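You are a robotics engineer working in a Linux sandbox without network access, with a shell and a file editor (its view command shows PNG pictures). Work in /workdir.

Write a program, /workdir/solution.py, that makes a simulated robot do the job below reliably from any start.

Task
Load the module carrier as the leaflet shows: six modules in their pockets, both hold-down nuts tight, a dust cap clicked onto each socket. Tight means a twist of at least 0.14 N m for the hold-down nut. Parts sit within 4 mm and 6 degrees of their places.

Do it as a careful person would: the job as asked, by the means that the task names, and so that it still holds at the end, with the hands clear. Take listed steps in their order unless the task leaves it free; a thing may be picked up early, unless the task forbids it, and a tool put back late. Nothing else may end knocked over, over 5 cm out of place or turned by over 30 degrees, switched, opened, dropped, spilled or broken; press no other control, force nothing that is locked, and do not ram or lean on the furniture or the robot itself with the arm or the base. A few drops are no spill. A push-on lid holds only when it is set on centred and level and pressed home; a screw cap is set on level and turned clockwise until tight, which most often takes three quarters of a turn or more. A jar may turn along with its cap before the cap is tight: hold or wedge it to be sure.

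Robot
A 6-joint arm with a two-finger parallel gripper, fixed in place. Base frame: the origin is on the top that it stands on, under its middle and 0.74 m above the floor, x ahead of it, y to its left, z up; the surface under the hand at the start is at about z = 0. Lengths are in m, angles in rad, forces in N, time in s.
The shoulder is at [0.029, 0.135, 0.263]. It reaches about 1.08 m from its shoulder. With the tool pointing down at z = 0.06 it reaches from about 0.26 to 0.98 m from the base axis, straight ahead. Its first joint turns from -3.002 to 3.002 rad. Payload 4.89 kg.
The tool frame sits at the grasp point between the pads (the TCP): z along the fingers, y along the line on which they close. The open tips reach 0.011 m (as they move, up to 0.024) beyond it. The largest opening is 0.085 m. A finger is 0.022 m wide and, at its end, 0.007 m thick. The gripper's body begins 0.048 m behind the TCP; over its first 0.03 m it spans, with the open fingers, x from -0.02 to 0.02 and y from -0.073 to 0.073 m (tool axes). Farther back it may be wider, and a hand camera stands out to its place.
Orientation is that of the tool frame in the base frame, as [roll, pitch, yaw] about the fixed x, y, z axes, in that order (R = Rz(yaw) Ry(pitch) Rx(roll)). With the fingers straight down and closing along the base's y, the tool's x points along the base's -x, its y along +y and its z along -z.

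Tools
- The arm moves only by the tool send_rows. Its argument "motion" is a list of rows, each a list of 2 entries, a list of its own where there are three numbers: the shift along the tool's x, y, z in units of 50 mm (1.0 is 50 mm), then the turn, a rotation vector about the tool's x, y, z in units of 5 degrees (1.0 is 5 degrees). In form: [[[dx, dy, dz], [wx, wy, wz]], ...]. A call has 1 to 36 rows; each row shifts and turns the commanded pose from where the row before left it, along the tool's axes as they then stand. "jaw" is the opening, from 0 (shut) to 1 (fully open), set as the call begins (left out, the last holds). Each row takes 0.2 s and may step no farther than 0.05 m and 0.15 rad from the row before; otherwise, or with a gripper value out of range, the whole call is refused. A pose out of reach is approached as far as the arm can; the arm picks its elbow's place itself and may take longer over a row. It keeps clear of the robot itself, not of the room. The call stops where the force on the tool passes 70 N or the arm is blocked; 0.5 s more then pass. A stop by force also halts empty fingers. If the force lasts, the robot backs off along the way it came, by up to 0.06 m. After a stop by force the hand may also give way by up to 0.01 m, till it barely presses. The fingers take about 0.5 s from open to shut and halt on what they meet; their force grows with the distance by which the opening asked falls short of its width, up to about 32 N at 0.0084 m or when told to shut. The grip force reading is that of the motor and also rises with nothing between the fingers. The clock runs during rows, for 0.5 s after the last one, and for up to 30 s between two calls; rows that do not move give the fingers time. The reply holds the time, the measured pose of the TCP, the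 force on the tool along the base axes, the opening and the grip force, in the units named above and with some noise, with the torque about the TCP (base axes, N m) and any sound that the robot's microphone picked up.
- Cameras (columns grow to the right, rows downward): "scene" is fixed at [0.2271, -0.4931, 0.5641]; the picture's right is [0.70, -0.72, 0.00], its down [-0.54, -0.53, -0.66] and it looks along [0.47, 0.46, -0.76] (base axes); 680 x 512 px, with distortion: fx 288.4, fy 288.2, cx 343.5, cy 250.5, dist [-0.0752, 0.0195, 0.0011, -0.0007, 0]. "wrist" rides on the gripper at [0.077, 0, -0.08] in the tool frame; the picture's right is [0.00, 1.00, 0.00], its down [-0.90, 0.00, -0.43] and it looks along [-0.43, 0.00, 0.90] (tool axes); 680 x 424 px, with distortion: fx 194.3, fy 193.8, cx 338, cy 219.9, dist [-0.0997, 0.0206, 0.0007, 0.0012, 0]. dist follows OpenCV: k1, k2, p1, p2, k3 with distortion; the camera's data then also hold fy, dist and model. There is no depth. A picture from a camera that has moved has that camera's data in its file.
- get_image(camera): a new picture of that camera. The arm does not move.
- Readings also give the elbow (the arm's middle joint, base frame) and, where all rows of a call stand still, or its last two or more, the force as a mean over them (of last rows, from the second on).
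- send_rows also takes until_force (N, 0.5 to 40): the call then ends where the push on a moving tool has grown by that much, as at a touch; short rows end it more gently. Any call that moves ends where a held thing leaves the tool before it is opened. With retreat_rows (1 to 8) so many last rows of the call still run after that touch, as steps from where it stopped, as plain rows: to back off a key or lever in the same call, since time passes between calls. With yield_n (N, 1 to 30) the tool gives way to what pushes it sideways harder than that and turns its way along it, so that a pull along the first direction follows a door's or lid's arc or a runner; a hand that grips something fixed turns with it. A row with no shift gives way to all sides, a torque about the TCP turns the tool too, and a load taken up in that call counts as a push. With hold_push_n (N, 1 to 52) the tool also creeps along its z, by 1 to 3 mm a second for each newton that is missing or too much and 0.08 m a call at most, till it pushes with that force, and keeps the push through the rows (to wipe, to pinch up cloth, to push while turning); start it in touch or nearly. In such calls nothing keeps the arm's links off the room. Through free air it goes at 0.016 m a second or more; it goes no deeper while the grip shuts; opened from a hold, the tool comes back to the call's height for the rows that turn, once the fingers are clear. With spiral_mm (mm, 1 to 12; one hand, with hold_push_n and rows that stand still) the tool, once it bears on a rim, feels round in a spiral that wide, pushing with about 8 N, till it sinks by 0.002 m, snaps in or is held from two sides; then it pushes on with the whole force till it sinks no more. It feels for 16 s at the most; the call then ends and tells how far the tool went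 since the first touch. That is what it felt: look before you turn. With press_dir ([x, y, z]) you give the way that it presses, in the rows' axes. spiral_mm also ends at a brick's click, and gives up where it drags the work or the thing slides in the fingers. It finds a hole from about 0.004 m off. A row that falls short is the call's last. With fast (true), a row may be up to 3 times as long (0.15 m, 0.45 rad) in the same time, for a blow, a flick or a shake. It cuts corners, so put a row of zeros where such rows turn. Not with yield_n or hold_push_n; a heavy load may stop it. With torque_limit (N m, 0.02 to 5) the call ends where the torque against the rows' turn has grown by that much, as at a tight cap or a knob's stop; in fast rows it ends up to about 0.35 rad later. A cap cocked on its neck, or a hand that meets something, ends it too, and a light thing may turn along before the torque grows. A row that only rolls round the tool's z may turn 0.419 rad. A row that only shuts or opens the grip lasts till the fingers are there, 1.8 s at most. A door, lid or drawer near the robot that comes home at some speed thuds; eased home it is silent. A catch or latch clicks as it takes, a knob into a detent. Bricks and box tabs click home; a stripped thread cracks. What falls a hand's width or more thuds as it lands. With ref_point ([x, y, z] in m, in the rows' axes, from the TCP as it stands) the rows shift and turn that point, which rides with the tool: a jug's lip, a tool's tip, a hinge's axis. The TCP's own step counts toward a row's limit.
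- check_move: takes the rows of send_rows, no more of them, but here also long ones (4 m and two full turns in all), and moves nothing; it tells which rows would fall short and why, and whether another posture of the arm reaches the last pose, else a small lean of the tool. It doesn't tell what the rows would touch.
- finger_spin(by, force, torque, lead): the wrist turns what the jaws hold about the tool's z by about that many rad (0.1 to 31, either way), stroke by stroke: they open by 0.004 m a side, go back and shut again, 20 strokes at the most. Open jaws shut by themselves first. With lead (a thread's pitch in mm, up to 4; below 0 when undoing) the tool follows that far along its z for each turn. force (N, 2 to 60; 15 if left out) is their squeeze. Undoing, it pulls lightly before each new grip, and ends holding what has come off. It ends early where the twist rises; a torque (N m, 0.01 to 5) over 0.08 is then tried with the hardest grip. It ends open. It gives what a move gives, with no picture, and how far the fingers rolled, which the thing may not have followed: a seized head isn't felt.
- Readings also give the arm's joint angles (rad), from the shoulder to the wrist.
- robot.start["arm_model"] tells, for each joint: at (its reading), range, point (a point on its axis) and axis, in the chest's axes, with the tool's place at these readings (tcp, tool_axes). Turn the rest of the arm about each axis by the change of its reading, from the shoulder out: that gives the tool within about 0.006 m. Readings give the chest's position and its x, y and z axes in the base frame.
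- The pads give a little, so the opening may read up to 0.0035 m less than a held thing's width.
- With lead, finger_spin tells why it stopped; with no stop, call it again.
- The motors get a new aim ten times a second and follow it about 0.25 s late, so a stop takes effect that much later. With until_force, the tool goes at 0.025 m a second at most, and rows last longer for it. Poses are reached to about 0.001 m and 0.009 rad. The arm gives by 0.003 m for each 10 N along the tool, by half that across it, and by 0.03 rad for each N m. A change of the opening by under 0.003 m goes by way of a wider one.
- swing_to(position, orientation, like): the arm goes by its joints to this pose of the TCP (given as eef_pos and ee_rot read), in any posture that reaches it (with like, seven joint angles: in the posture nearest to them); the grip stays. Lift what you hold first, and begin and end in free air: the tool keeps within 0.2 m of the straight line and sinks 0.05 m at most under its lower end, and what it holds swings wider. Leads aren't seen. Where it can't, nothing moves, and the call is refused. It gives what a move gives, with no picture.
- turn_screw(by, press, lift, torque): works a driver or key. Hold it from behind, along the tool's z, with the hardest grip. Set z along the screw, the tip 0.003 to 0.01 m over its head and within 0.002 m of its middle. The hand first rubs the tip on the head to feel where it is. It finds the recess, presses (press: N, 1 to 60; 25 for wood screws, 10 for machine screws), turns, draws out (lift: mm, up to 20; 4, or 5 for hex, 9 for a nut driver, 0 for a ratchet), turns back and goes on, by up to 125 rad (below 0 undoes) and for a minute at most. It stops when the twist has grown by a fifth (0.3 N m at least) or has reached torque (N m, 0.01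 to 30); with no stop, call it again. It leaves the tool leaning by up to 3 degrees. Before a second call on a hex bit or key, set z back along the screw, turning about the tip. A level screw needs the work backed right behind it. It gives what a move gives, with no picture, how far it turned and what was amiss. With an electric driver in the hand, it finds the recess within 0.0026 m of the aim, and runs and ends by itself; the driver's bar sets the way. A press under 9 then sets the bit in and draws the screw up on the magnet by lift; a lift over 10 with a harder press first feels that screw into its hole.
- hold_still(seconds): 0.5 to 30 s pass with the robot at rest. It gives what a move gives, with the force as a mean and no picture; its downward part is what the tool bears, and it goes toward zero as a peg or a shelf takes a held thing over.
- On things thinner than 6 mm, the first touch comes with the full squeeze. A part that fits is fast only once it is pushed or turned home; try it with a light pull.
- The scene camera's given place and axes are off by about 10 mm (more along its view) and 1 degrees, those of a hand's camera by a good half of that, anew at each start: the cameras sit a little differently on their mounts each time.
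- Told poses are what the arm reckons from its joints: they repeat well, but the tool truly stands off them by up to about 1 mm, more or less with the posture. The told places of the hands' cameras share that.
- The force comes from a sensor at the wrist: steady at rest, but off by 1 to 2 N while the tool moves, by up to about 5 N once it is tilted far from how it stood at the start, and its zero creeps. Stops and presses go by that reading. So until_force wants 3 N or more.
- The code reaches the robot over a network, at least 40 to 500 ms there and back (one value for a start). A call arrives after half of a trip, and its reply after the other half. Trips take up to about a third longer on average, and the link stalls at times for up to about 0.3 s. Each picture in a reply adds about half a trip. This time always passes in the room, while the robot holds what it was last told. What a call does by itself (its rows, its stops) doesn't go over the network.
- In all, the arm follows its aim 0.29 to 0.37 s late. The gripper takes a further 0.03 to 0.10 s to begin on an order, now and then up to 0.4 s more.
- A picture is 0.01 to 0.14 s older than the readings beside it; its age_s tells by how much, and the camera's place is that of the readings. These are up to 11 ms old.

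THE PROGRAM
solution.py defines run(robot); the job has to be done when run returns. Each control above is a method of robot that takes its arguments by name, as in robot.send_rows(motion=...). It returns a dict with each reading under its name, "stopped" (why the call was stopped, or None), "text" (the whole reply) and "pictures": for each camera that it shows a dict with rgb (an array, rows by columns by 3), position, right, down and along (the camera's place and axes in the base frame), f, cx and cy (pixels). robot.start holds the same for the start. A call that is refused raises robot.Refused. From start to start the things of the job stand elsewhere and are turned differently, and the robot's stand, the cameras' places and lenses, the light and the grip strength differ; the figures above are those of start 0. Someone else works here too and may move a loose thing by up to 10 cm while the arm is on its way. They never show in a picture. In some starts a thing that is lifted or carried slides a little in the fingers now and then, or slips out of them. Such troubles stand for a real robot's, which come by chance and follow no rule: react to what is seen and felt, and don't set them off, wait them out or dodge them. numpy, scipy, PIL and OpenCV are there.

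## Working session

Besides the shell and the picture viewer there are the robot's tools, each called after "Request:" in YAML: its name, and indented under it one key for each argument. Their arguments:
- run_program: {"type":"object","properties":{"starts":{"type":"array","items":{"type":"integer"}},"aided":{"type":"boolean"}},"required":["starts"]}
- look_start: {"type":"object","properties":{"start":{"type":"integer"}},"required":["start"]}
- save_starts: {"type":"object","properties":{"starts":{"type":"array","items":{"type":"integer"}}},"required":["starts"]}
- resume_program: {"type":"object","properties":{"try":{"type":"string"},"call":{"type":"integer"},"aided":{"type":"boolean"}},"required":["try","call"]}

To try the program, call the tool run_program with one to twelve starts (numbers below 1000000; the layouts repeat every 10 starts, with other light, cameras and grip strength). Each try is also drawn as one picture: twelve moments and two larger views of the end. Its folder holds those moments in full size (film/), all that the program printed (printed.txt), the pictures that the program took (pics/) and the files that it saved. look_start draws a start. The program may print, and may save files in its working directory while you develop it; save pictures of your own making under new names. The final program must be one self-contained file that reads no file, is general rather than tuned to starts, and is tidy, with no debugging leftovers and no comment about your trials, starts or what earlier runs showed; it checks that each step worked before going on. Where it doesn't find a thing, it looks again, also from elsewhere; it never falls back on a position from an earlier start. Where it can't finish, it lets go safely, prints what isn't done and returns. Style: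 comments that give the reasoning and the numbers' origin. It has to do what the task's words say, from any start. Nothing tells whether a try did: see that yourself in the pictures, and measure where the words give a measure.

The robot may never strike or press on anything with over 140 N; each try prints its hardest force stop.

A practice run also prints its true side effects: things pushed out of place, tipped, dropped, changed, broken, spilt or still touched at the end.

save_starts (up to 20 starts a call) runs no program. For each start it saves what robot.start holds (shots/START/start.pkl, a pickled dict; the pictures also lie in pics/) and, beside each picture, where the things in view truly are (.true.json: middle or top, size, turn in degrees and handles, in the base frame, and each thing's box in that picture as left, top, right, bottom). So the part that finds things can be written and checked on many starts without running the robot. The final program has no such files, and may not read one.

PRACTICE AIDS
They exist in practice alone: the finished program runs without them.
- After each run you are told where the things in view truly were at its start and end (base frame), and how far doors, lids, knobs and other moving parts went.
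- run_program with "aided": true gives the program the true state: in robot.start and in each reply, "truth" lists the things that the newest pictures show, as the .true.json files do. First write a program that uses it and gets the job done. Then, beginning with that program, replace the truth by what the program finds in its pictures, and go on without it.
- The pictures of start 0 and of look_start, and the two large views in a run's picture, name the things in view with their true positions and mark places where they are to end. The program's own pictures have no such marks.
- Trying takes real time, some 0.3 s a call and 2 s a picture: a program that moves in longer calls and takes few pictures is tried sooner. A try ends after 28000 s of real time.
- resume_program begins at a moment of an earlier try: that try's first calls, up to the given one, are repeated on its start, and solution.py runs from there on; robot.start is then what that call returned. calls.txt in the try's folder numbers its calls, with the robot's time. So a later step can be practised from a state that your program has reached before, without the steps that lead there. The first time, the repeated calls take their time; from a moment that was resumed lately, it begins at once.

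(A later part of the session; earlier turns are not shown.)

Request:
run_program:
  starts: [20,21,22,24,25,28,29,36,37,31,32,34]
  aided: true

```text
start 20: the program ran to its end; ended at 813 s after 276 calls; force stops 0; side effects: none; picture: runs/011_start20/film.png
truly, at the start (base frame, m): module carrier middle [0.553, -0.035, 0.02], turned -45.0 degrees; tested control module middle [0.354, -0.177, 0.015], turned 138.0 degrees; tested control module middle [0.248, 0.114, 0.015], turned 141.0 degrees; tested control module middle [0.442, 0.191, 0.015], turned -55.0 degrees; tested control module middle [0.417, 0.359, 0.015], turned 41.0 degrees; tested control module middle [0.726, -0.211, 0.015], turned 138.0 degrees; tested control module middle [0.976, -0.17, 0.015], turned -2.0 degrees; dust cap middle [0.878, -0.235, 0.011], turned -91.0 degrees; dust cap middle [0.777, -0.292, 0.011], turned -152.0 degrees; dust cap middle [0.911, -0.307, 0.011], turned -70.0 degrees; dust cap middle [0.444, -0.241, 0.011], turned 77.0 degrees; dust cap middle [0.865, -0.391, 0.011], turned 5.0 degrees; dust cap middle [0.487, -0.36, 0.011], turned -56.0 degrees; hold-down nut middle [0.593, -0.301, 0.011], turned -146.0 degrees; hold-down nut middle [0.713, -0.349, 0.011], turned 70.0 degrees; leaflet middle [0.728, 0.16, 0.133], turned -45.0 degrees
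truly, at the end (base frame, m): module carrier middle [0.551, -0.035, 0.02], turned -45.0 degrees; tested control module middle [0.579, -0.151, 0.021], turned 135.0 degrees; tested control module middle [0.433, -0.007, 0.021], turned 135.0 degrees; tested control module middle [0.522, 0.083, 0.021], turned -45.0 degrees; tested control module middle [0.506, -0.079, 0.021], turned 135.0 degrees; tested control module middle [0.595, 0.01, 0.021], turned -45.0 degrees; tested control module middle [0.669, -0.061, 0.021], turned -45.0 degrees; dust cap middle [0.688, -0.018, 0.039], turned -45.0 degrees; dust cap middle [0.615, 0.053, 0.039], turned 135.0 degrees; dust cap middle [0.486, -0.122, 0.039], turned -45.0 degrees; dust cap middle [0.542, 0.126, 0.039], turned -45.0 degrees; dust cap middle [0.413, -0.049, 0.039], turned 135.0 degrees; dust cap middle [0.56, -0.194, 0.039], turned -45.0 degrees; hold-down nut middle [0.514, 0.001, 0.034], turned 51.0 degrees; hold-down nut middle [0.587, -0.071, 0.034], turned -34.0 degrees; leaflet middle [0.728, 0.16, 0.133], turned -45.0 degrees
The carrier is loaded.

start 21: the program ran to its end; ended at 845 s after 281 calls; force stops 0; side effects: none; picture: runs/011_start21/film.png
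truly, at the start (base frame, m): module carrier middle [0.537, -0.05, 0.02], turned -45.0 degrees; tested control module middle [0.246, -0.02, 0.015], turned -52.0 degrees; tested control module middle [0.178, 0.233, 0.015], turned -81.0 degrees; tested control module middle [0.303, 0.139, 0.015], turned 96.0 degrees; tested control module middle [0.427, 0.272, 0.015], turned 88.0 degrees; tested control module middle [0.697, -0.255, 0.015], turned -141.0 degrees; tested control module middle [0.877, -0.215, 0.015], turned -166.0 degrees; dust cap middle [0.784, -0.155, 0.011], turned -116.0 degrees; dust cap middle [0.594, -0.314, 0.011], turned 54.0 degrees; dust cap middle [0.759, -0.431, 0.011], turned -117.0 degrees; dust cap middle [0.884, -0.373, 0.011], turned -116.0 degrees; dust cap middle [0.433, -0.246, 0.011], turned -59.0 degrees; dust cap middle [0.702, -0.41, 0.011], turned -143.0 degrees; hold-down nut middle [0.695, -0.512, 0.011], turned 120.0 degrees; hold-down nut middle [0.611, -0.473, 0.011], turned 14.0 degrees; leaflet middle [0.754, 0.134, 0.133], turned -45.0 degrees
truly, at the end (base frame, m): module carrier middle [0.535, -0.049, 0.02], turned -45.0 degrees; tested control module middle [0.49, -0.094, 0.021], turned 135.0 degrees; tested control module middle [0.562, -0.167, 0.021], turned 135.0 degrees; tested control module middle [0.417, -0.021, 0.021], turned 135.0 degrees; tested control module middle [0.507, 0.068, 0.021], turned -45.0 degrees; tested control module middle [0.579, -0.004, 0.021], turned -45.0 degrees; tested control module middle [0.653, -0.077, 0.021], turned -45.0 degrees; dust cap middle [0.599, 0.038, 0.039], turned -46.0 degrees; dust cap middle [0.673, -0.034, 0.039], turned 135.0 degrees; dust cap middle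 [0.47, -0.136, 0.039], turned -46.0 degrees; dust cap middle [0.398, -0.064, 0.039], turned 135.0 degrees; dust cap middle [0.526, 0.111, 0.039], turned -45.0 degrees; dust cap middle [0.542, -0.209, 0.039], turned 135.0 degrees; hold-down nut middle [0.571, -0.086, 0.034], turned 23.0 degrees; hold-down nut middle [0.498, -0.013, 0.034], turned -64.0 degrees; leaflet middle [0.754, 0.134, 0.133], turned -45.0 degrees
The carrier is loaded.

start 22: the program ran to its end; ended at 921 s after 322 calls; force stops 0; side effects: none; picture: runs/011_start22/film.png
truly, at the start (base frame, m): module carrier middle [0.513, -0.11, 0.02], turned -48.0 degrees; tested control module middle [0.225, -0.009, 0.015], turned 131.0 degrees; tested control module middle [0.173, 0.175, 0.015], turned -142.0 degrees; tested control module middle [0.375, 0.098, 0.015], turned 47.0 degrees; tested control module middle [0.345, 0.324, 0.015], turned 99.0 degrees; tested control module middle [0.713, -0.255, 0.015], turned -27.0 degrees; tested control module middle [0.921, -0.229, 0.015], turned 116.0 degrees; dust cap middle [0.534, -0.386, 0.011], turned 17.0 degrees; dust cap middle [0.554, -0.54, 0.011], turned -58.0 degrees; dust cap middle [0.685, -0.42, 0.011], turned 77.0 degrees; dust cap middle [0.834, -0.36, 0.011], turned -134.0 degrees; dust cap middle [0.941, -0.41, 0.011], turned -52.0 degrees; dust cap middle [0.647, -0.35, 0.011], turned 90.0 degrees; hold-down nut middle [0.429, -0.377, 0.011], turned -109.0 degrees; hold-down nut middle [0.756, -0.565, 0.011], turned -50.0 degrees; leaflet middle [0.75, 0.07, 0.133], turned -42.0 degrees
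truly, at the end (base frame, m): module carrier middle [0.508, -0.113, 0.02], turned -48.0 degrees; tested control module middle [0.392, -0.079, 0.021], turned 132.0 degrees; tested control module middle [0.461, -0.155, 0.021], turned 132.0 degrees; tested control module middle [0.487, 0.006, 0.021], turned -47.0 degrees; tested control module middle [0.53, -0.232, 0.021], turned 132.0 degrees; tested control module middle [0.556, -0.07, 0.021], turned -48.0 degrees; tested control module middle [0.625, -0.146, 0.021], turned -48.0 degrees; dust cap middle [0.578, -0.028, 0.039], turned 133.0 degrees; dust cap middle [0.439, -0.196, 0.039], turned -48.0 degrees; dust cap middle [0.509, -0.273, 0.039], turned 133.0 degrees; dust cap middle [0.647, -0.105, 0.039], turned 132.0 degrees; dust cap middle [0.37, -0.121, 0.039], turned 132.0 degrees; dust cap middle [0.508, 0.047, 0.039], turned -48.0 degrees; hold-down nut middle [0.474, -0.074, 0.034], turned -154.0 degrees; hold-down nut middle [0.543, -0.151, 0.034], turned 86.0 degrees; leaflet middle [0.75, 0.07, 0.133], turned -42.0 degrees
module 3: a move ended early (stopped in row 14: the held thing left the tool; the commanded pose is now the measured one)
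module 6: a move ended early (stopped in row 7: the held thing left the tool; the commanded pose is now the measured one)
The carrier is loaded.

start 24: the program ran to its end; ended at 483 s after 236 calls; force stops 1, the hardest at 70 N; side effects: none; picture: runs/011_start24/film.png
truly, at the start (base frame, m): module carrier middle [0.47, 0.027, 0.02], turned -48.0 degrees; tested control module middle [0.237, 0.133, 0.015], turned -55.0 degrees; tested control module middle [0.086, 0.176, 0.015], turned -48.0 degrees; tested control module middle [0.422, 0.342, 0.015], turned -160.0 degrees; tested control module middle [0.118, 0.329, 0.015], turned 38.0 degrees; tested control module middle [0.705, -0.124, 0.015], turned -78.0 degrees; tested control module middle [0.919, -0.216, 0.015], turned 1.0 degrees; dust cap middle [0.727, -0.374, 0.011], turned 91.0 degrees; dust cap middle [0.689, -0.286, 0.011], turned -14.0 degrees; dust cap middle [0.569, -0.365, 0.011], turned 143.0 degrees; dust cap middle [0.305, -0.24, 0.011], turned -146.0 degrees; dust cap middle [0.378, -0.259, 0.011], turned 47.0 degrees; dust cap middle [0.327, -0.349, 0.011], turned 31.0 degrees; hold-down nut middle [0.411, -0.368, 0.011], turned 39.0 degrees; hold-down nut middle [0.263, -0.122, 0.011], turned 92.0 degrees
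truly, at the end (base frame, m): module carrier middle [0.47, 0.027, 0.02], turned -48.0 degrees; tested control module middle [0.422, -0.015, 0.021], turned 132.0 degrees; tested control module middle [0.354, 0.06, 0.021], turned 132.0 degrees; tested control module middle [0.461, 0.404, 0.015], turned -158.0 degrees; tested control module middle [0.448, 0.146, 0.021], turned -48.0 degrees; tested control module middle [0.518, 0.07, 0.021], turned -48.0 degrees; tested control module middle [0.586, -0.007, 0.021], turned -48.0 degrees; dust cap middle [0.569, -0.365, 0.011], turned 143.0 degrees; dust cap middle [0.305, -0.24, 0.011], turned -146.0 degrees; dust cap middle [0.378, -0.259, 0.011], turned 47.0 degrees; dust cap middle [0.327, -0.349, 0.011], turned 31.0 degrees; hold-down nut middle [0.411, -0.368, 0.011], turned 39.0 degrees; hold-down nut middle [0.263, -0.122, 0.011], turned 92.0 degrees; leaflet middle [0.698, 0.189, 0.133], turned -46.0 degrees
module 5: the carrier does not show
module 6: the module does not show between the fingers
module 4: module 4 does not show in its place
module 4: no module can be gripped
module 4: no module can be gripped
module 4: no module can be gripped
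module 4: no module can be gripped
module 4: no module can be gripped
module 4: no module can be gripped
module 4: no module can be gripped
Stopped, as module 4 was given up. Not done: module 4, nut 1, nut 2, cap 1, cap 2, cap 3, cap 4, cap 5, cap 6.

start 25: the program ran to its end; ended at 3089 s after 1096 calls; force stops 0; side effects: none; picture: runs/011_start25/film.png
truly, at the start (base frame, m): module carrier middle [0.332, -0.418, 0.02], turned -84.0 degrees; tested control module middle [0.27, -0.17, 0.015], turned 96.0 degrees; tested control module middle [0.263, -0.035, 0.015], turned -104.0 degrees; tested control module middle [0.422, -0.148, 0.015], turned 59.0 degrees; tested control module middle [0.458, 0.025, 0.015], turned 13.0 degrees; tested control module middle [0.427, -0.686, 0.015], turned -96.0 degrees; tested control module middle [0.506, -0.853, 0.015], turned -159.0 degrees; dust cap middle [0.045, -0.451, 0.011], turned 50.0 degrees; dust cap middle [0.58, -0.676, 0.011], turned -13.0 degrees; dust cap middle [0.109, -0.666, 0.011], turned 93.0 degrees; dust cap middle [0.214, -0.643, 0.011], turned 112.0 degrees; dust cap middle [0.032, -0.738, 0.011], turned -55.0 degrees; dust cap middle [0.284, -0.897, 0.011], turned 60.0 degrees; hold-down nut middle [0.308, -0.767, 0.011], turned -164.0 degrees; hold-down nut middle [0.196, -0.888, 0.011], turned -65.0 degrees; leaflet middle [0.634, -0.415, 0.133], turned -90.0 degrees
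truly, at the end (base frame, m): module carrier middle [0.332, -0.418, 0.02], turned -84.0 degrees; tested control module middle [0.28, -0.527, 0.021], turned 96.0 degrees; tested control module middle [0.406, -0.514, 0.021], turned -84.0 degrees; tested control module middle [0.422, -0.148, 0.015], turned 59.0 degrees; tested control module middle [0.384, -0.309, 0.021], turned -84.0 degrees; tested control module middle [0.396, -0.412, 0.021], turned -84.0 degrees; tested control module middle [0.27, -0.424, 0.021], turned 96.0 degrees; dust cap middle [0.045, -0.451, 0.011], turned 50.0 degrees; dust cap middle [0.58, -0.676, 0.011], turned -13.0 degrees; dust cap middle [0.109, -0.666, 0.011], turned 93.0 degrees; dust cap middle [0.214, -0.643, 0.011], turned 112.0 degrees; dust cap middle [0.032, -0.738, 0.011], turned -55.0 degrees; dust cap middle [0.284, -0.897, 0.011], turned 60.0 degrees; hold-down nut middle [0.308, -0.767, 0.011], turned -164.0 degrees; hold-down nut middle [0.196, -0.888, 0.011], turned -65.0 degrees; leaflet middle [0.634, -0.415, 0.133], turned -90.0 degrees
module 6: the module does not stay put
module 6: the module does not stay put
module 6: the module does not stay put
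module 6: the module does not stay put
module 6: the module does not stay put
module 6: the module does not stay put
module 6: the module does not stay put
module 6: the module does not stay put
Stopped, as module 6 was given up. Not done: module 6, nut 1, nut 2, cap 1, cap 2, cap 3, cap 4, cap 5, cap 6.

start 28: the program ran to its end; ended at 963 s after 279 calls; force stops 0; side effects: none; picture: runs/011_start28/film.png
truly, at the start (base frame, m): module carrier middle [0.402, -0.225, 0.02], turned 46.0 degrees; tested control module middle [0.247, -0.04, 0.015], turned -178.0 degrees; tested control module middle [0.409, 0.319, 0.015], turned -138.0 degrees; tested control module middle [0.35, 0.187, 0.015], turned 96.0 degrees; tested control module middle [0.509, 0.039, 0.015], turned 144.0 degrees; tested control module middle [0.827, -0.202, 0.015], turned -62.0 degrees; tested control module middle [0.97, -0.309, 0.015], turned 42.0 degrees; dust cap middle [0.69, -0.432, 0.011], turned -5.0 degrees; dust cap middle [0.757, -0.293, 0.011], turned 42.0 degrees; dust cap middle [0.654, -0.288, 0.011], turned -18.0 degrees; dust cap middle [0.562, -0.359, 0.011], turned -160.0 degrees; dust cap middle [0.635, -0.105, 0.011], turned 67.0 degrees; dust cap middle [0.631, -0.395, 0.011], turned -108.0 degrees; hold-down nut middle [0.864, -0.398, 0.011], turned 53.0 degrees; hold-down nut middle [0.792, -0.592, 0.011], turned 32.0 degrees; leaflet middle [0.695, 0.12, 0.133], turned -44.0 degrees
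truly, at the end (base frame, m): module carrier middle [0.398, -0.224, 0.02], turned 46.0 degrees; tested control module middle [0.374, -0.343, 0.021], turned -134.0 degrees; tested control module middle [0.444, -0.268, 0.021], turned -134.0 degrees; tested control module middle [0.424, -0.106, 0.021], turned 45.0 degrees; tested control module middle [0.281, -0.254, 0.021], turned 46.0 degrees; tested control module middle [0.353, -0.18, 0.021], turned 46.0 degrees; tested control module middle [0.516, -0.194, 0.021], turned -134.0 degrees; dust cap middle [0.487, -0.287, 0.039], turned 46.0 degrees; dust cap middle [0.417, -0.362, 0.039], turned -134.0 degrees; dust cap middle [0.382, -0.087, 0.039], turned 45.0 degrees; dust cap middle [0.238, -0.235, 0.039], turned 46.0 degrees; dust cap middle [0.31, -0.161, 0.039], turned -134.0 degrees; dust cap middle [0.559, -0.213, 0.039], turned 46.0 degrees; hold-down nut middle [0.362, -0.261, 0.034], turned 103.0 degrees; hold-down nut middle [0.434, -0.187, 0.034], turned -103.0 degrees
The carrier is loaded.

start 29: the program ran to its end; ended at 986 s after 388 calls; force stops 0; side effects: none; picture: runs/011_start29/film.png
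truly, at the start (base frame, m): module carrier middle [0.307, -0.341, 0.02], turned -87.0 degrees; tested control module middle [0.208, -0.08, 0.015], turned -114.0 degrees; tested control module middle [0.197, 0.068, 0.015], turned 65.0 degrees; tested control module middle [0.39, -0.109, 0.015], turned -94.0 degrees; tested control module middle [0.459, 0.054, 0.015], turned 124.0 degrees; tested control module middle [0.291, -0.693, 0.015], turned -2.0 degrees; tested control module middle [0.534, -0.664, 0.015], turned 149.0 degrees; dust cap middle [0.408, -0.559, 0.011], turned 93.0 degrees; dust cap middle [0.028, -0.656, 0.011], turned 97.0 degrees; dust cap middle [0.308, -0.892, 0.011], turned -57.0 degrees; dust cap middle [0.059, -0.782, 0.011], turned 82.0 degrees; dust cap middle [0.148, -0.686, 0.011], turned -95.0 degrees; dust cap middle [0.185, -0.802, 0.011], turned -93.0 degrees; hold-down nut middle [0.097, -0.455, 0.011], turned 141.0 degrees; hold-down nut middle [0.197, -0.572, 0.011], turned 114.0 degrees
truly, at the end (base frame, m): module carrier middle [0.306, -0.338, 0.02], turned -87.0 degrees; tested control module middle [0.242, -0.343, 0.021], turned 93.0 degrees; tested control module middle [0.237, -0.24, 0.021], turned 93.0 degrees; tested control module middle [0.364, -0.234, 0.021], turned -87.0 degrees; tested control module middle [0.248, -0.446, 0.021], turned 92.0 degrees; tested control module middle [0.37, -0.336, 0.021], turned -88.0 degrees; tested control module middle [0.376, -0.439, 0.021], turned -87.0 degrees; dust cap middle [0.407, -0.216, 0.039], turned -87.0 degrees; dust cap middle [0.204, -0.463, 0.039], turned 92.0 degrees; dust cap middle [0.194, -0.258, 0.039], turned -88.0 degrees; dust cap middle [0.199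, -0.361, 0.039], turned 92.0 degrees; dust cap middle [0.414, -0.318, 0.039], turned -88.0 degrees; dust cap middle [0.419, -0.421, 0.039], turned -87.0 degrees; hold-down nut middle [0.303, -0.287, 0.034], turned 32.0 degrees; hold-down nut middle [0.308, -0.39, 0.034], turned -152.0 degrees; leaflet middle [0.569, -0.286, 0.133], turned -89.0 degrees
module 3: the fingers missed the module
cap 2: a move ended early (stopped in row 12: the held thing left the tool; the commanded pose is now the measured one)
cap 3: a move ended early (stopped in row 7: the held thing left the tool; the commanded pose is now the measured one)
cap 3: a move ended early (stopped in row 17: the held thing left the tool; the commanded pose is now the measured one)
The carrier is loaded.

start 36: the program ran to its end; ended at 1027 s after 302 calls; force stops 0; side effects: none; picture: runs/011_start36/film.png
truly, at the start (base frame, m): module carrier middle [0.675, 0.214, 0.02], turned -137.0 degrees; tested control module middle [0.574, 0.502, 0.015], turned -33.0 degrees; tested control module middle [0.834, 0.677, 0.015], turned -75.0 degrees; tested control module middle [0.889, 0.378, 0.015], turned -160.0 degrees; tested control module middle [0.975, 0.524, 0.015], turned 149.0 degrees; tested control module middle [0.53, 0.014, 0.015], turned -131.0 degrees; tested control module middle [0.442, -0.185, 0.015], turned 44.0 degrees; dust cap middle [0.455, 0.352, 0.011], turned -60.0 degrees; dust cap middle [0.387, 0.183, 0.011], turned 64.0 degrees; dust cap middle [0.334, 0.275, 0.011], turned -74.0 degrees; dust cap middle [0.288, 0.123, 0.011], turned -144.0 degrees; dust cap middle [0.443, 0.082, 0.011], turned 120.0 degrees; dust cap middle [0.325, 0.072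, 0.011], turned 82.0 degrees; hold-down nut middle [0.406, 0.035, 0.011], turned 41.0 degrees; hold-down nut middle [0.276, -0.078, 0.011], turned -28.0 degrees
truly, at the end (base frame, m): module carrier middle [0.672, 0.215, 0.02], turned -137.0 degrees; tested control module middle [0.791, 0.239, 0.021], turned -136.0 degrees; tested control module middle [0.704, 0.331, 0.021], turned 43.0 degrees; tested control module middle [0.554, 0.19, 0.021], turned 44.0 degrees; tested control module middle [0.628, 0.261, 0.021], turned 44.0 degrees; tested control module middle [0.716, 0.168, 0.021], turned -137.0 degrees; tested control module middle [0.642, 0.098, 0.021], turned -136.0 degrees; dust cap middle [0.833, 0.218, 0.039], turned -137.0 degrees; dust cap middle [0.684, 0.077, 0.039], turned 44.0 degrees; dust cap middle [0.512, 0.211, 0.039], turned 44.0 degrees; dust cap middle [0.662, 0.352, 0.039], turned -137.0 degrees; dust cap middle [0.758, 0.147, 0.039], turned 43.0 degrees; dust cap middle [0.586, 0.282, 0.039], turned -137.0 degrees; hold-down nut middle [0.71, 0.25, 0.034], turned 149.0 degrees; hold-down nut middle [0.635, 0.179, 0.034], turned -132.0 degrees; leaflet middle [0.862, 0.042, 0.133], turned -135.0 degrees
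module 3: the module slipped out of the fingers
The carrier is loaded.

start 37: the program ran to its end; ended at 352 s after 160 calls; force stops 0; side effects: none; picture: runs/011_start37/film.png
truly, at the start (base frame, m): module carrier middle [0.218, -0.352, 0.02], turned 4.0 degrees; tested control module middle [0.192, -0.077, 0.015], turned 73.0 degrees; tested control module middle [0.262, 0.105, 0.015], turned -17.0 degrees; tested control module middle [0.348, -0.113, 0.015], turned 25.0 degrees; tested control module middle [0.445, 0.126, 0.015], turned -76.0 degrees; tested control module middle [0.389, -0.578, 0.015], turned -81.0 degrees; tested control module middle [0.371, -0.687, 0.015], turned -90.0 degrees; dust cap middle [0.127, -0.557, 0.011], turned -71.0 degrees; dust cap middle [0.41, -0.805, 0.011], turned -31.0 degrees; dust cap middle [0.05, -0.645, 0.011], turned 147.0 degrees; dust cap middle [0.249, -0.848, 0.011], turned -33.0 degrees; dust cap middle [0.153, -0.761, 0.011], turned 17.0 degrees; dust cap middle [0.269, -0.734, 0.011], turned -160.0 degrees; hold-down nut middle [0.184, -0.692, 0.011], turned -116.0 degrees; hold-down nut middle [0.209, -0.564, 0.011], turned -81.0 degrees; leaflet middle [0.58, -0.311, 0.133], turned -89.0 degrees
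truly, at the end (base frame, m): module carrier middle [0.218, -0.352, 0.02], turned 4.0 degrees; tested control module middle [0.192, -0.078, 0.015], turned 74.0 degrees; tested control module middle [0.221, -0.416, 0.021], turned -177.0 degrees; tested control module middle [0.112, -0.295, 0.021], turned 3.0 degrees; tested control module middle [0.325, -0.41, 0.021], turned -176.0 degrees; tested control module middle [0.214, -0.289, 0.021], turned 4.0 degrees; tested control module middle [0.317, -0.282, 0.021], turned 4.0 degrees; dust cap middle [0.127, -0.557, 0.011], turned -71.0 degrees; dust cap middle [0.41, -0.805, 0.011], turned -31.0 degrees; dust cap middle [0.05, -0.645, 0.011], turned 147.0 degrees; dust cap middle [0.249, -0.848, 0.011], turned -33.0 degrees; dust cap middle [0.153, -0.761, 0.011], turned 17.0 degrees; dust cap middle [0.269, -0.734, 0.011], turned -160.0 degrees; hold-down nut middle [0.184, -0.692, 0.011], turned -116.0 degrees; hold-down nut middle [0.209, -0.564, 0.011], turned -81.0 degrees; leaflet middle [0.58, -0.311, 0.133], turned -89.0 degrees
module 6: no clear way to the next pose
module 6: no clear way to the next pose
module 6: no clear way to the next pose
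module 6: no clear way to the next pose
module 6: no clear way to the next pose
module 6: no clear way to the next pose
module 6: no clear way to the next pose
module 6: no clear way to the next pose
Stopped, as module 6 was given up. Not done: module 6, nut 1, nut 2, cap 1, cap 2, cap 3, cap 4, cap 5, cap 6.

start 31: the program ran to its end; ended at 848 s after 279 calls; force stops 0; side effects: none; picture: runs/011_start31/film.png
truly, at the start (base frame, m): module carrier middle [0.537, -0.05, 0.02], turned -45.0 degrees; tested control module middle [0.246, -0.02, 0.015], turned -52.0 degrees; tested control module middle [0.178, 0.233, 0.015], turned -81.0 degrees; tested control module middle [0.303, 0.139, 0.015], turned 96.0 degrees; tested control module middle [0.427, 0.272, 0.015], turned 88.0 degrees; tested control module middle [0.697, -0.255, 0.015], turned -141.0 degrees; tested control module middle [0.877, -0.215, 0.015], turned -166.0 degrees; dust cap middle [0.784, -0.155, 0.011], turned -116.0 degrees; dust cap middle [0.594, -0.314, 0.011], turned 54.0 degrees; dust cap middle [0.759, -0.431, 0.011], turned -117.0 degrees; dust cap middle [0.884, -0.373, 0.011], turned -116.0 degrees; dust cap middle [0.433, -0.246, 0.011], turned -59.0 degrees; dust cap middle [0.702, -0.41, 0.011], turned -143.0 degrees; hold-down nut middle [0.695, -0.512, 0.011], turned 120.0 degrees; hold-down nut middle [0.611, -0.473, 0.011], turned 14.0 degrees; leaflet middle [0.754, 0.134, 0.133], turned -45.0 degrees
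truly, at the end (base frame, m): module carrier middle [0.535, -0.049, 0.02], turned -45.0 degrees; tested control module middle [0.49, -0.094, 0.021], turned 135.0 degrees; tested control module middle [0.563, -0.167, 0.021], turned 135.0 degrees; tested control module middle [0.416, -0.021, 0.021], turned 135.0 degrees; tested control module middle [0.507, 0.069, 0.021], turned -45.0 degrees; tested control module middle [0.579, -0.005, 0.021], turned -45.0 degrees; tested control module middle [0.652, -0.078, 0.021], turned -45.0 degrees; dust cap middle [0.599, 0.038, 0.039], turned -45.0 degrees; dust cap middle [0.672, -0.035, 0.039], turned 135.0 degrees; dust cap middle [0.47, -0.137, 0.039], turned -45.0 degrees; dust cap middle [0.397, -0.063, 0.039], turned 135.0 degrees; dust cap middle [0.526, 0.112, 0.039], turned 136.0 degrees; dust cap middle [0.543, -0.209, 0.039], turned -45.0 degrees; hold-down nut middle [0.572, -0.085, 0.034], turned -133.0 degrees; hold-down nut middle [0.499, -0.013, 0.034], turned -118.0 degrees; leaflet middle [0.754, 0.134, 0.133], turned -45.0 degrees
The carrier is loaded.

start 32: the program ran to its end; ended at 1513 s after 544 calls; force stops 0; side effects: none; picture: runs/011_start32/film.png
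truly, at the start (base frame, m): module carrier middle [0.513, -0.11, 0.02], turned -48.0 degrees; tested control module middle [0.225, -0.009, 0.015], turned 131.0 degrees; tested control module middle [0.173, 0.175, 0.015], turned -142.0 degrees; tested control module middle [0.375, 0.098, 0.015], turned 47.0 degrees; tested control module middle [0.345, 0.324, 0.015], turned 99.0 degrees; tested control module middle [0.713, -0.255, 0.015], turned -27.0 degrees; tested control module middle [0.921, -0.229, 0.015], turned 116.0 degrees; dust cap middle [0.534, -0.386, 0.011], turned 17.0 degrees; dust cap middle [0.554, -0.54, 0.011], turned -58.0 degrees; dust cap middle [0.685, -0.42, 0.011], turned 77.0 degrees; dust cap middle [0.834, -0.36, 0.011], turned -134.0 degrees; dust cap middle [0.941, -0.41, 0.011], turned -52.0 degrees; dust cap middle [0.647, -0.35, 0.011], turned 90.0 degrees; hold-down nut middle [0.429, -0.377, 0.011], turned -109.0 degrees; hold-down nut middle [0.756, -0.565, 0.011], turned -50.0 degrees; leaflet middle [0.75, 0.07, 0.133], turned -42.0 degrees
truly, at the end (base frame, m): module carrier middle [0.513, -0.11, 0.02], turned -48.0 degrees; tested control module middle [0.374, 0.15, 0.015], turned 131.0 degrees; tested control module middle [0.466, -0.153, 0.021], turned 132.0 degrees; tested control module middle [0.492, 0.008, 0.021], turned -48.0 degrees; tested control module middle [0.535, -0.23, 0.021], turned 132.0 degrees; tested control module middle [0.561, -0.068, 0.021], turned -48.0 degrees; tested control module middle [0.63, -0.144, 0.021], turned -48.0 degrees; dust cap middle [0.534, -0.386, 0.011], turned 17.0 degrees; dust cap middle [0.554, -0.54, 0.011], turned -58.0 degrees; dust cap middle [0.685, -0.42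, 0.011], turned 77.0 degrees; dust cap middle [0.834, -0.36, 0.011], turned -134.0 degrees; dust cap middle [0.941, -0.41, 0.011], turned -52.0 degrees; dust cap middle [0.647, -0.35, 0.011], turned 90.0 degrees; hold-down nut middle [0.429, -0.377, 0.011], turned -109.0 degrees; hold-down nut middle [0.756, -0.565, 0.011], turned -50.0 degrees; leaflet middle [0.75, 0.07, 0.133], turned -42.0 degrees
module 6: the module does not stay put
module 6: the module does not stay put
module 6: the module does not stay put
module 6: the module does not stay put
module 6: the module does not stay put
module 6: the module does not stay put
module 6: the module does not stay put
module 6: the module does not stay put
Stopped, as module 6 was given up. Not done: module 6, nut 1, nut 2, cap 1, cap 2, cap 3, cap 4, cap 5, cap 6.

start 34: the program ran to its end; ended at 895 s after 308 calls; force stops 0; side effects: none; picture: runs/011_start34/film.png
truly, at the start (base frame, m): module carrier middle [0.47, 0.027, 0.02], turned -48.0 degrees; tested control module middle [0.237, 0.133, 0.015], turned -55.0 degrees; tested control module middle [0.086, 0.176, 0.015], turned -48.0 degrees; tested control module middle [0.422, 0.342, 0.015], turned -160.0 degrees; tested control module middle [0.118, 0.329, 0.015], turned 38.0 degrees; tested control module middle [0.705, -0.124, 0.015], turned -78.0 degrees; tested control module middle [0.919, -0.216, 0.015], turned 1.0 degrees; dust cap middle [0.727, -0.374, 0.011], turned 91.0 degrees; dust cap middle [0.689, -0.286, 0.011], turned -14.0 degrees; dust cap middle [0.569, -0.365, 0.011], turned 143.0 degrees; dust cap middle [0.305, -0.24, 0.011], turned -146.0 degrees; dust cap middle [0.378, -0.259, 0.011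], turned 47.0 degrees; dust cap middle [0.327, -0.349, 0.011], turned 31.0 degrees; hold-down nut middle [0.411, -0.368, 0.011], turned 39.0 degrees; hold-down nut middle [0.263, -0.122, 0.011], turned 92.0 degrees; leaflet middle [0.698, 0.189, 0.133], turned -46.0 degrees
truly, at the end (base frame, m): module carrier middle [0.465, 0.028, 0.02], turned -48.0 degrees; tested control module middle [0.487, -0.091, 0.021], turned 132.0 degrees; tested control module middle [0.418, -0.015, 0.021], turned 132.0 degrees; tested control module middle [0.349, 0.061, 0.021], turned 133.0 degrees; tested control module middle [0.512, 0.071, 0.021], turned -47.0 degrees; tested control module middle [0.443, 0.146, 0.021], turned -47.0 degrees; tested control module middle [0.581, -0.005, 0.021], turned -47.0 degrees; dust cap middle [0.327, 0.019, 0.039], turned -48.0 degrees; dust cap middle [0.603, 0.037, 0.039], turned -48.0 degrees; dust cap middle [0.466, -0.132, 0.039], turned 132.0 degrees; dust cap middle [0.534, 0.112, 0.039], turned 133.0 degrees; dust cap middle [0.464, 0.188, 0.039], turned -48.0 degrees; dust cap middle [0.396, -0.057, 0.039], turned 132.0 degrees; hold-down nut middle [0.431, 0.066, 0.034], turned -4.0 degrees; hold-down nut middle [0.5, -0.01, 0.034], turned 115.0 degrees; leaflet middle [0.698, 0.189, 0.133], turned -46.0 degrees
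The carrier is loaded.
```

```bash
cd /workdir; ls runs
```

```text
002_start0
003_start10
004_start10
005_start10
006_start10
007_start9
008_start0
009_start0
010_start3
010_start6
010_start7
010_start9
011_start20
011_start21
011_start22
011_start24
011_start25
011_start28
011_start29
011_start31
011_start32
011_start34
011_start36
011_start37
```

```bash
cd /workdir/runs; grep -n "=====" 011_start24/log.txt | cut -c1-60; awk '/module 4 fastened/{f=1} f' 011_start24/log.txt | cut -c1-200 | head -75
```

```text
34: 49  134 p22 step ======== module 1 fastened False [3.4s]
49: 67  161 p28 step ======== module 2 fastened False [1.8s]
64: 85  189 p34 step ======== module 3 fastened False [1.8s]
81:106  224 p41 step ======== module 4 fastened False [4.6s]
124:158  336 p59 step ======== module 5 fastened False [19.7
147:189  390 p69 step ======== module 6 fastened False [2.1s
106  224 p41 step ======== module 4 fastened False [4.6s]
106  224 p41 plan put module (0.0873 0.1493 0.0000 y-39.6 t0.0) w46 lean22 h90  err [  1.3 -26.7   0. ] yaw 8.4 truetilt 0 
108  230 p42 notice ccccccccccmmnn 
108  230 p42 plan put module (0.0886 0.1744 0.0000 y-40.4 t0.0) w46 lean15 h90  err [ 2.6 -1.6  0. ] yaw 7.6 truetilt 0 
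113  239 p43 take held-nominal [ 2.   1.2  0.1  0.  -0.1  0.9] 0.57 op 0.0474 
116  248 p44 check_hold ['0.51', '0.89'] held-nominal [ 1.1  2.1 -0.7  1.1  0.5  2.5] err [-6.2  0.9 -0.8] yaw 8.0 truetilt 1 
116  248 p44 track_carrier (0.4616 0.0321 -0.0008 y-39.1 t0.3) 0.65 
118  250 p45 check_hold ['0.65', '0.93'] held-nominal [ 1.1  2.1 -0.7  1.1  0.5  2.5] err [-5.5  1.6 -0.3] yaw 7.6 truetilt 1 
118  250 p45 !! track_carrier the carrier does not show
122  260 p45    stop stopped in row 8: the force on the tool changed by as much a  [1.1, 0.4, 0.8]
124  263 p45 set_down  
124  263 p45 set_aside  
126  265 p46 notice cccccccccccmmmmnn FALLEN (0.4819 -0.1158 0.0053 y141.9 t0.1)err [-10.1 -22.7  -0.7] yaw 8.9 truetilt 0 FALLEN (0.5622 -0.0157 0.0052 y-38.8 t1.0)err [-23.8  -8.4  -0.8] yaw 9.2 tru
126  265 p46 find_dropped  [2.9s]
126  265 p46 recover  [3.1s]
126  265 p46 plan put module (0.4819 -0.1158 0.0053 y141.9 t0.1) w46 lean0 h90  err [-10.1 -22.7  -0.7] yaw 8.9 truetilt 0 
128  270 p47 notice cccccccccccccmmmnn FALLEN (0.5622 -0.0157 0.0052 y-38.8 t1.0)err [-23.8  -8.4  -0.8] yaw 9.2 truetilt 0 [1.9s]
128  270 p47 plan put module (0.5622 -0.0157 0.0052 y-38.8 t1.0) w46 lean0 h90  err [-23.8  -8.4  -0.8] yaw 9.2 truetilt 0 
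130  278 p48 notice cccccccccccccmmnn [1.6s]
130  278 p48 plan put module (0.6535 -0.1609 0.0000 y145.9 t0.0) w46 lean0 h90  err [30.5  8.1  0. ] yaw 8.9 truetilt 0 
132  286 p49 notice ccccccccccmmmnn FALLEN (0.4756 -0.1195 0.0049 y141.8 t0.5)err [-16.3 -26.5  -1.1] yaw 8.8 truetilt 0 [2.6s]
132  286 p49 plan put module (0.4756 -0.1195 0.0049 y141.8 t0.5) w46 lean0 h90  err [-16.3 -26.5  -1.1] yaw 8.8 truetilt 0 
134  291 p50 notice ccccccccccmmnn [1.9s]
134  291 p50 plan put module (0.6223 -0.1454 0.0000 y146.2 t0.0) w46 lean0 h90  err [-0.7 23.6  0. ] yaw 9.2 truetilt 0 
136  296 p51 notice ccccccccccmmmnn FALLEN (0.4778 -0.1143 0.0048 y142.0 t0.6)err [-14.2 -21.2  -1.2] yaw 9.0 truetilt 0 [2.3s]
136  296 p51 plan put module (0.4778 -0.1143 0.0048 y142.0 t0.6) w46 lean0 h90  err [-14.2 -21.2  -1.2] yaw 9.0 truetilt 0 
138  300 p52 notice ccccccccccmmmnn FALLEN (0.4818 -0.0909 0.0065 y141.7 t0.7)err [-10.2   1.9   0.5] yaw 8.7 truetilt 0 [2.2s]
138  300 p52 plan park module (0.4818 -0.0909 0.0065 y141.7 t0.7) w46 lean45 h90 goal (0.5026 -0.3178 0.0407 y51.7 t135.0) err [-10.2   1.9   0.5] yaw 8.7 truetilt 0 
140  306 p53 notice ccccccccccmmmmnn FALLEN (0.4902 -0.0937 0.0044 y139.0 t5.9)err [-3.1  0.1 -1.7] yaw 6.0 truetilt 0 FALLEN (0.6283 -0.1551 0.0157 y143.6 t6.2)err [ 3.9 14.8 15.6] yaw 6.6 truetilt 0
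140  306 p53 plan put module (0.4902 -0.0937 0.0044 y139.0 t5.9) w46 lean-15 h90  err [-3.1  0.1 -1.7] yaw 6.0 truetilt 0 
142  312 p54 notice ccccccccmmmmnn FALLEN (0.4849 -0.0916 0.0062 y141.1 t2.8)err [-6.5  1.2  0.2] yaw 8.1 truetilt 0 FALLEN (0.5769 0.0042 0.0119 y-41.8 t8.5)err [-11.3  11.3   5.7] yaw 6.2 truetilt 0
142  312 p54 plan put module (0.4849 -0.0916 0.0062 y141.1 t2.8) w46 lean-8 h90  err [-6.5  1.2  0.2] yaw 8.1 truetilt 0 
147  323 p55 take held-nominal [ 0.  -1.2  0.5 -0.9 -0.3  0.3] 0.67 op 0.0481 
149  325 p56 check_hold ['0.67', '0.78'] held-nominal [ 0.  -1.2  0.5 -0.9 -0.3  0.3] err [-6.3  1.4  0.2] yaw 8.2 truetilt 2 
149  325 p56 track_carrier (0.4515 0.0383 0.0009 y-38.1 t0.1) 0.75 
151  327 p57 check_hold ['0.75', '0.82'] held-nominal [ 0.  -1.2  0.5 -0.9 -0.3  0.3] err [-6.2  2.1  0.6] yaw 8.7 truetilt 2 
151  327 p57 track_carrier (0.4550 0.0378 0.0006 y-38.8 t0.9) 0.88 
153  329 p58 check_hold ['0.88', '0.78'] held-nominal [ 0.  -1.2  0.5 -0.9 -0.3  0.3] err [-6.6  1.9 -0.1] yaw 8.7 truetilt 2 
153  329 p58 track_carrier (0.4559 0.0366 0.0007 y-38.9 t1.3) 0.99 
155  333 p58    stop stopped in row 6: the force on the tool changed by as much a  [0.4, 0.4, 0.7]
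155  333 p58 lower short -0.1 xy [-0.  -0.  -0.1 -0.3 -0.1 -0. ] 
158  336 p59 track_carrier (0.4564 0.0359 0.0003 y-38.9 t1.3) 0.99 
158  336 p59 seated module 5 True [ 1.   0.7 -0.7  0.   0.   0.1] 0.98 err [-6.7  0.9 -0.2] yaw 9.2 truetilt 0 
158  336 p59 step ======== module 5 fastened False [19.7s]
158  336 p59 plan put module (0.5769 0.0042 0.0119 y-41.8 t8.5) w46 lean-22 h90  err [-11.3  11.3   5.7] yaw 6.2 truetilt 0 
160  342 p60 notice ccccccccmmnn 
160  342 p60 plan put module (0.6245 -0.1419 0.0000 y146.2 t0.0) w46 lean-8 h90  err [ 1.5 27.1  0. ] yaw 9.2 truetilt 0 
162  350 p61 notice ccccccccmmnn 
162  350 p61 plan put module (0.6208 -0.1691 0.0000 y146.2 t0.0) w46 lean-15 h90  err [-2.2 -0.1  0. ] yaw 9.2 truetilt 0 
166  356 p62 !! take the module does not show between the fingers
171  363 p63 notice cccccccmmnn 
171  363 p63 recover  
171  363 p63 plan put module (0.6196 -0.1702 0.0000 y148.1 t0.0) w46 lean-8 h90  err [-5.4  0.8  0. ] yaw 9.1 truetilt 0 
173  366 p64 notice cccccccmmnn 
173  366 p64 plan put module (0.6186 -0.1700 0.0000 y148.5 t0.0) w46 lean-8 h90  err [-6.4  1.   0. ] yaw 9.5 truetilt 0 
178  376 p65 take held-nominal [ 0.1 -0.4  0.1 -0.  -0.1  0.5] 0.76 op 0.0477 
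180  379 p66 check_hold ['0.76', '0.80'] held-nominal [ 0.1 -0.4  0.1 -0.  -0.1  0.5] err [-6.3  1.7  0.4] yaw 9.3 truetilt 2 
180  379 p66 track_carrier (0.4638 0.0507 -0.0019 y-39.0 t0.6) 0.87 
182  381 p67 check_hold ['0.87', '0.80'] held-nominal [ 0.1 -0.4  0.1 -0.  -0.1  0.5] err [-6.6  1.6 -0.4] yaw 8.8 truetilt 0 
182  381 p67 track_carrier (0.4674 0.0486 -0.0013 y-38.9 t1.0) 1.00 
184  383 p68 check_hold ['1.00', '0.75'] held-nominal [ 0.1 -0.4  0.1 -0.  -0.1  0.5] err [-7.   2.1 -0.1] yaw 9.3 truetilt 0 
184  383 p68 track_carrier (0.4671 0.0481 -0.0013 y-38.9 t1.1) 1.00 
186  387 p68    stop stopped in row 6: the force on the tool changed by as much a  [0.1, -0.2, -0.6]
186  387 p68 lower short -1.1 xy [-0.8  0.7 -1.1  0.3  0.2  0.1] 
189  390 p69 track_carrier (0.4673 0.0478 -0.0018 y-38.9 t1.2) 1.00 
189  390 p69 seated module 6 True [-0.3  0.9 -0.8  0.   0.   0. ] 0.96 err [-7.1  1.5 -0.3] yaw 9.1 truetilt 0 
189  390 p69 step ======== module 6 fastened False [2.1s]
191  392 p70 track_carrier (0.4740 0.0267 0.0004 y-38.8 t0.1) 0.96 
191  392 p70 seated module 1 True [ 0.5 -0.2 -0.5 -0.1 -0.   0. ] 0.89 err [-14.   -5.3  -0.3] yaw 9.3 truetilt 0 
191  392 p70 seated module 2 True [-0.2  0.5 -0.2 -0.  -0.  -0.2] 0.93 err [-3.8  7.1  0.2] yaw 9.0 truetilt 0 
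191  392 p70 seated module 3 True [ 0.  -0.4 -0.6 -0.1  0.  -0.1] 0.89 err [ 8.1 18.8 -0.1] yaw 9.2 truetilt 0 
191  392 p70 seated module 4 False [ 0.3 -0.1  0.   0.   0.   0.7] 0.32 err [-71.9 -80.4   0.6] yaw -170.0 truetilt 0 
191  392 p70 seated module 5 True [ 1.   0.6 -0.8 -0.   0.   0.4] 0.88 err [10.7 -8.  -0.4] yaw 9.6 truetilt 0 
191  392 p70 seated module 6 True [-0.   1.  -1.2 -0.  -0.  -0. ] 0.88 err [ -1.  -19.5  -0.9] yaw 9.2 truetilt 0 
191  392 p70 review  
```

```bash
cd /workdir/runs; for k in 25 32 37; do echo "-- $k"; awk '/module 5 fastened/{f=1} f' 011_start$k/log.txt | cut -c1-170 | head -17; done
```

```text
-- 25
106  251 p38 step ======== module 5 fastened False [2.2s]
109  259 p40 notice ccccccmnn [2.7s]
109  259 p40 survey m(0.421 -0.148) n(0.309 -0.767) c(0.045 -0.450) c(0.214 -0.645) c(0.581 -0.674) c(0.032 -0.739) c(0.108 -0.665) n(0.198 -0.888) c(0.286 -0.898) [7.8s]
109  259 p40 plan put module (0.4206 -0.1475 0.0000 y58.7 t0.0) w46 lean0 h90  err [-1.4  0.5  0. ] yaw -0.3 truetilt 0 
111  265 p41 notice ccccccnn 
114  274 p43 notice ccccccnn [2.1s]
116  281 p44 notice ccccccnn [2.3s]
118  286 p45 notice ccccccnn [2.1s]
120  291 p46 notice ccccccnn [2.1s]
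122  296 p47 notice ccccccmnn [2.4s]
122  296 p47 survey m(0.422 -0.148) n(0.309 -0.768) c(0.213 -0.645) c(0.285 -0.898) c(0.581 -0.675) c(0.108 -0.668) c(0.031 -0.739) c(0.045 -0.451) n(0.198 -0.888) [16.2s
122  296 p47 plan put module (0.4217 -0.1478 0.0000 y59.8 t0.0) w46 lean0 h90  err [-0.3  0.2  0. ] yaw 0.8 truetilt 0 
124  302 p48 notice ccccccnn 
127  310 p50 notice ccccccnn [2.1s]
129  317 p51 notice ccccccnn [2.9s]
131  323 p52 notice ccccccnn [2.6s]
133  328 p53 notice ccccccnn [2.6s]
-- 32
107  244 p37 step ======== module 5 fastened False [1.5s]
109  244 p37 plan park module (0.2238 -0.0099 0.0000 y130.2 t0.0) w16 lean38 h-180 goal (0.3575 0.1016 0.0434 y130.2 t142.0) err [-1.2 -0.9 -0. ] yaw -0.8 truetilt 0 
111  248 p38 notice ccccccmnn 
113  248 p38 plan park module (0.2256 -0.0099 0.0000 y130.2 t0.0) w16 lean38 h-180 goal (0.3576 0.1015 0.0434 y130.2 t142.0) err [ 0.6 -0.9 -0. ] yaw -0.8 truetilt 0 
121  264 p38    stop stopped in row 8: the force on the tool changed by as much a  [-1.1, -0.5, 2.0]
123  267 p38 set_down  
125  270 p39 notice ccccccmnn [2.4s]
125  270 p39 find_dropped  [2.4s]
125  270 p39 rearrange  [2.5s]
125  270 p39 plan put module (0.3746 0.1497 0.0000 y129.9 t0.0) w46 lean0 h90  err [ 0.6 -0.3  0. ] yaw -1.1 truetilt 0 
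127  277 p40 notice ccccccnn 
130  287 p42 notice ccccccmnn [3.3s]
130  287 p42 survey m(0.374 0.150) c(0.939 -0.412) c(0.832 -0.361) n(0.755 -0.566) n(0.431 -0.374) c(0.685 -0.420) c(0.536 -0.384) c(0.553 -0.539) c(0.647 -0.349) [8.7s]
130  287 p42 plan put module (0.3744 0.1496 0.0000 y130.1 t0.0) w46 lean0 h90  err [ 0.4 -0.4 -0. ] yaw -0.9 truetilt 0 
132  293 p43 notice ccccccnn 
135  302 p45 notice ccccccmnn [3.0s]
135  302 p45 survey m(0.374 0.150) c(0.939 -0.412) c(0.832 -0.361) n(0.755 -0.566) n(0.431 -0.374) c(0.685 -0.420) c(0.536 -0.384) c(0.553 -0.539) c(0.647 -0.349) [8.9s]
-- 37
121  305 p38 step ======== module 5 fastened False 
132  305 p38 plan park module (0.1920 -0.0775 0.0000 y73.9 t0.0) w46 lean60 h-90 goal (0.3731 -0.0414 0.0379 y103.9 t120.0) err [-0.  -0.5  0. ] yaw 0.9 truetilt 0 
134  314 p39 notice ccccccmnn 
145  314 p39 plan park module (0.1920 -0.0775 0.0000 y73.9 t0.0) w46 lean60 h-90 goal (0.3731 -0.0414 0.0379 y103.9 t120.0) err [-0.  -0.5  0. ] yaw 0.9 truetilt 0 
149  328 p39 !! travel no clear way to the next pose
150  330 p39 !! travel no clear way to the next pose
151  332 p39 !! travel no clear way to the next pose
152  335 p39 !! travel no clear way to the next pose
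153  337 p39 !! travel no clear way to the next pose
154  339 p39 !! travel no clear way to the next pose
155  341 p39 !! travel no clear way to the next pose
156  344 p39 !! travel no clear way to the next pose
156  344 p39 !! travel no clear way to the next pose
157  346 p39    stop stopped in row 3: the force on the tool changed by as much a  [-1.1, 2.8, 0.5]
160  352 p39 withdraw  
160  352 p39 end
```

```bash
cd /workdir/runs; awk '$1>=85 && $1<=108' 011_start24/log.txt | cut -c1-260; sed -n 86,110p 011_start24/calls.txt | tr '\n' ';'; grep -n "stop" 011_start24/log.txt | grep -v "changed by" | cut -c1-200
```

```text
 85  189 p34 track_carrier (0.4721 0.0045 0.0002 y-38.8 t0.1) 0.99 
 85  189 p34 seated module 3 True [ 0.2 -0.3 -0.5 -0.  -0.   0. ] 0.98 err [ 6.5 -3.6 -0.4] yaw 9.2 truetilt 0 
 85  189 p34 step ======== module 3 fastened False [1.8s]
 85  189 p34 plan put module (0.1943 0.1324 0.0000 y-47.0 t0.0) w46 lean15 h90  err [-42.7  -0.6  -0. ] yaw 8.0 truetilt 0 
 87  193 p35 notice ccccccccccmmmnn 
 87  193 p35 plan put module (0.2423 0.1366 0.0000 y-46.1 t0.0) w46 lean8 h90  err [5.3 3.6 0. ] yaw 8.9 truetilt 0 
 89  196 p36 notice ccccccccccmmmnn 
 89  196 p36 plan put module (0.2439 0.1289 0.0000 y-46.0 t0.0) w46 lean8 h90  err [ 6.9 -4.1 -0. ] yaw 9.0 truetilt 0 
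 94  205 p37 take held-nominal [-0.2  0.3 -0.2  0.1 -0.2  0.1] 0.92 op 0.0477 
 97  213 p38 check_hold ['0.92', '0.81'] held-nominal [-0.2  0.3 -0.2  0.1 -0.2  0.1] err [-5.9  1.4  0. ] yaw 8.6 truetilt 0 
 97  213 p38 track_carrier (0.4445 0.0181 -0.0038 y-39.0 t0.9) 0.92 
 99  215 p39 check_hold ['0.92', '0.88'] held-nominal [-0.2  0.3 -0.2  0.1 -0.2  0.1] err [-5.8  2.2 -0.5] yaw 8.5 truetilt 0 
 99  215 p39 track_carrier (0.4465 0.0230 -0.0033 y-39.1 t1.2) 0.97 
101  217 p40 check_hold ['0.97', '0.89'] held-nominal [-0.2  0.3 -0.2  0.1 -0.2  0.1] err [-6.2  1.1  0.2] yaw 8.1 truetilt 0 
101  217 p40 track_carrier (0.4465 0.0233 -0.0026 y-38.9 t1.3) 1.00 
103  221 p40    stop stopped in row 6: the force on the tool changed by as much a  [0.5, 0.2, 0.4]
103  221 p40 lower short 0.2 xy [ 0.4  0.4  0.2 -0.  -0.1  0. ] 
106  224 p41 track_carrier (0.4462 0.0237 -0.0027 y-38.9 t1.3) 0.97 
106  224 p41 seated module 4 True [-0.9  0.8  0.2 -0.1  0.   0.6] 0.96 err [-6.2  1.3 -0.1] yaw 8.6 truetilt 0 
106  224 p41 step ======== module 4 fastened False [4.6s]
106  224 p41 plan put module (0.0873 0.1493 0.0000 y-39.6 t0.0) w46 lean22 h90  err [  1.3 -26.7   0. ] yaw 8.4 truetilt 0 
108  230 p42 notice ccccccccccmmnn 
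108  230 p42 plan put module (0.0886 0.1744 0.0000 y-40.4 t0.0) w46 lean15 h90  err [ 2.6 -1.6  0. ] yaw 7.6 truetilt 0 
86 193.1 s send_rows;87 193.2 s get_image;88 195.7 s send_rows;89 195.8 s get_image;90 198.1 s send_rows;91 200.9 s send_rows;92 202.6 s send_rows;93 202.7 s get_image;94 204.8 s send_rows;95 206.8 s check_move;96 213.3 s send_rows;97 213.3 s get_image;98 215.3 s send_rows;99 215.3 s get_image;100 217.1 s send_rows;101 217.2 s get_image;102 218.6 s send_rows;103 220.6 s send_rows;104 221.6 s send_rows;105 223.7 s send_rows;106 223.8 s get_image;107 230.3 s send_rows;108 230.4 s get_image;109 232.5 s send_rows;110 235.1 s send_rows;167:206  428 p74    stop stopped in row 1: the force on the tool passed its limit at   [0.5, -0.6, 0.5]
```

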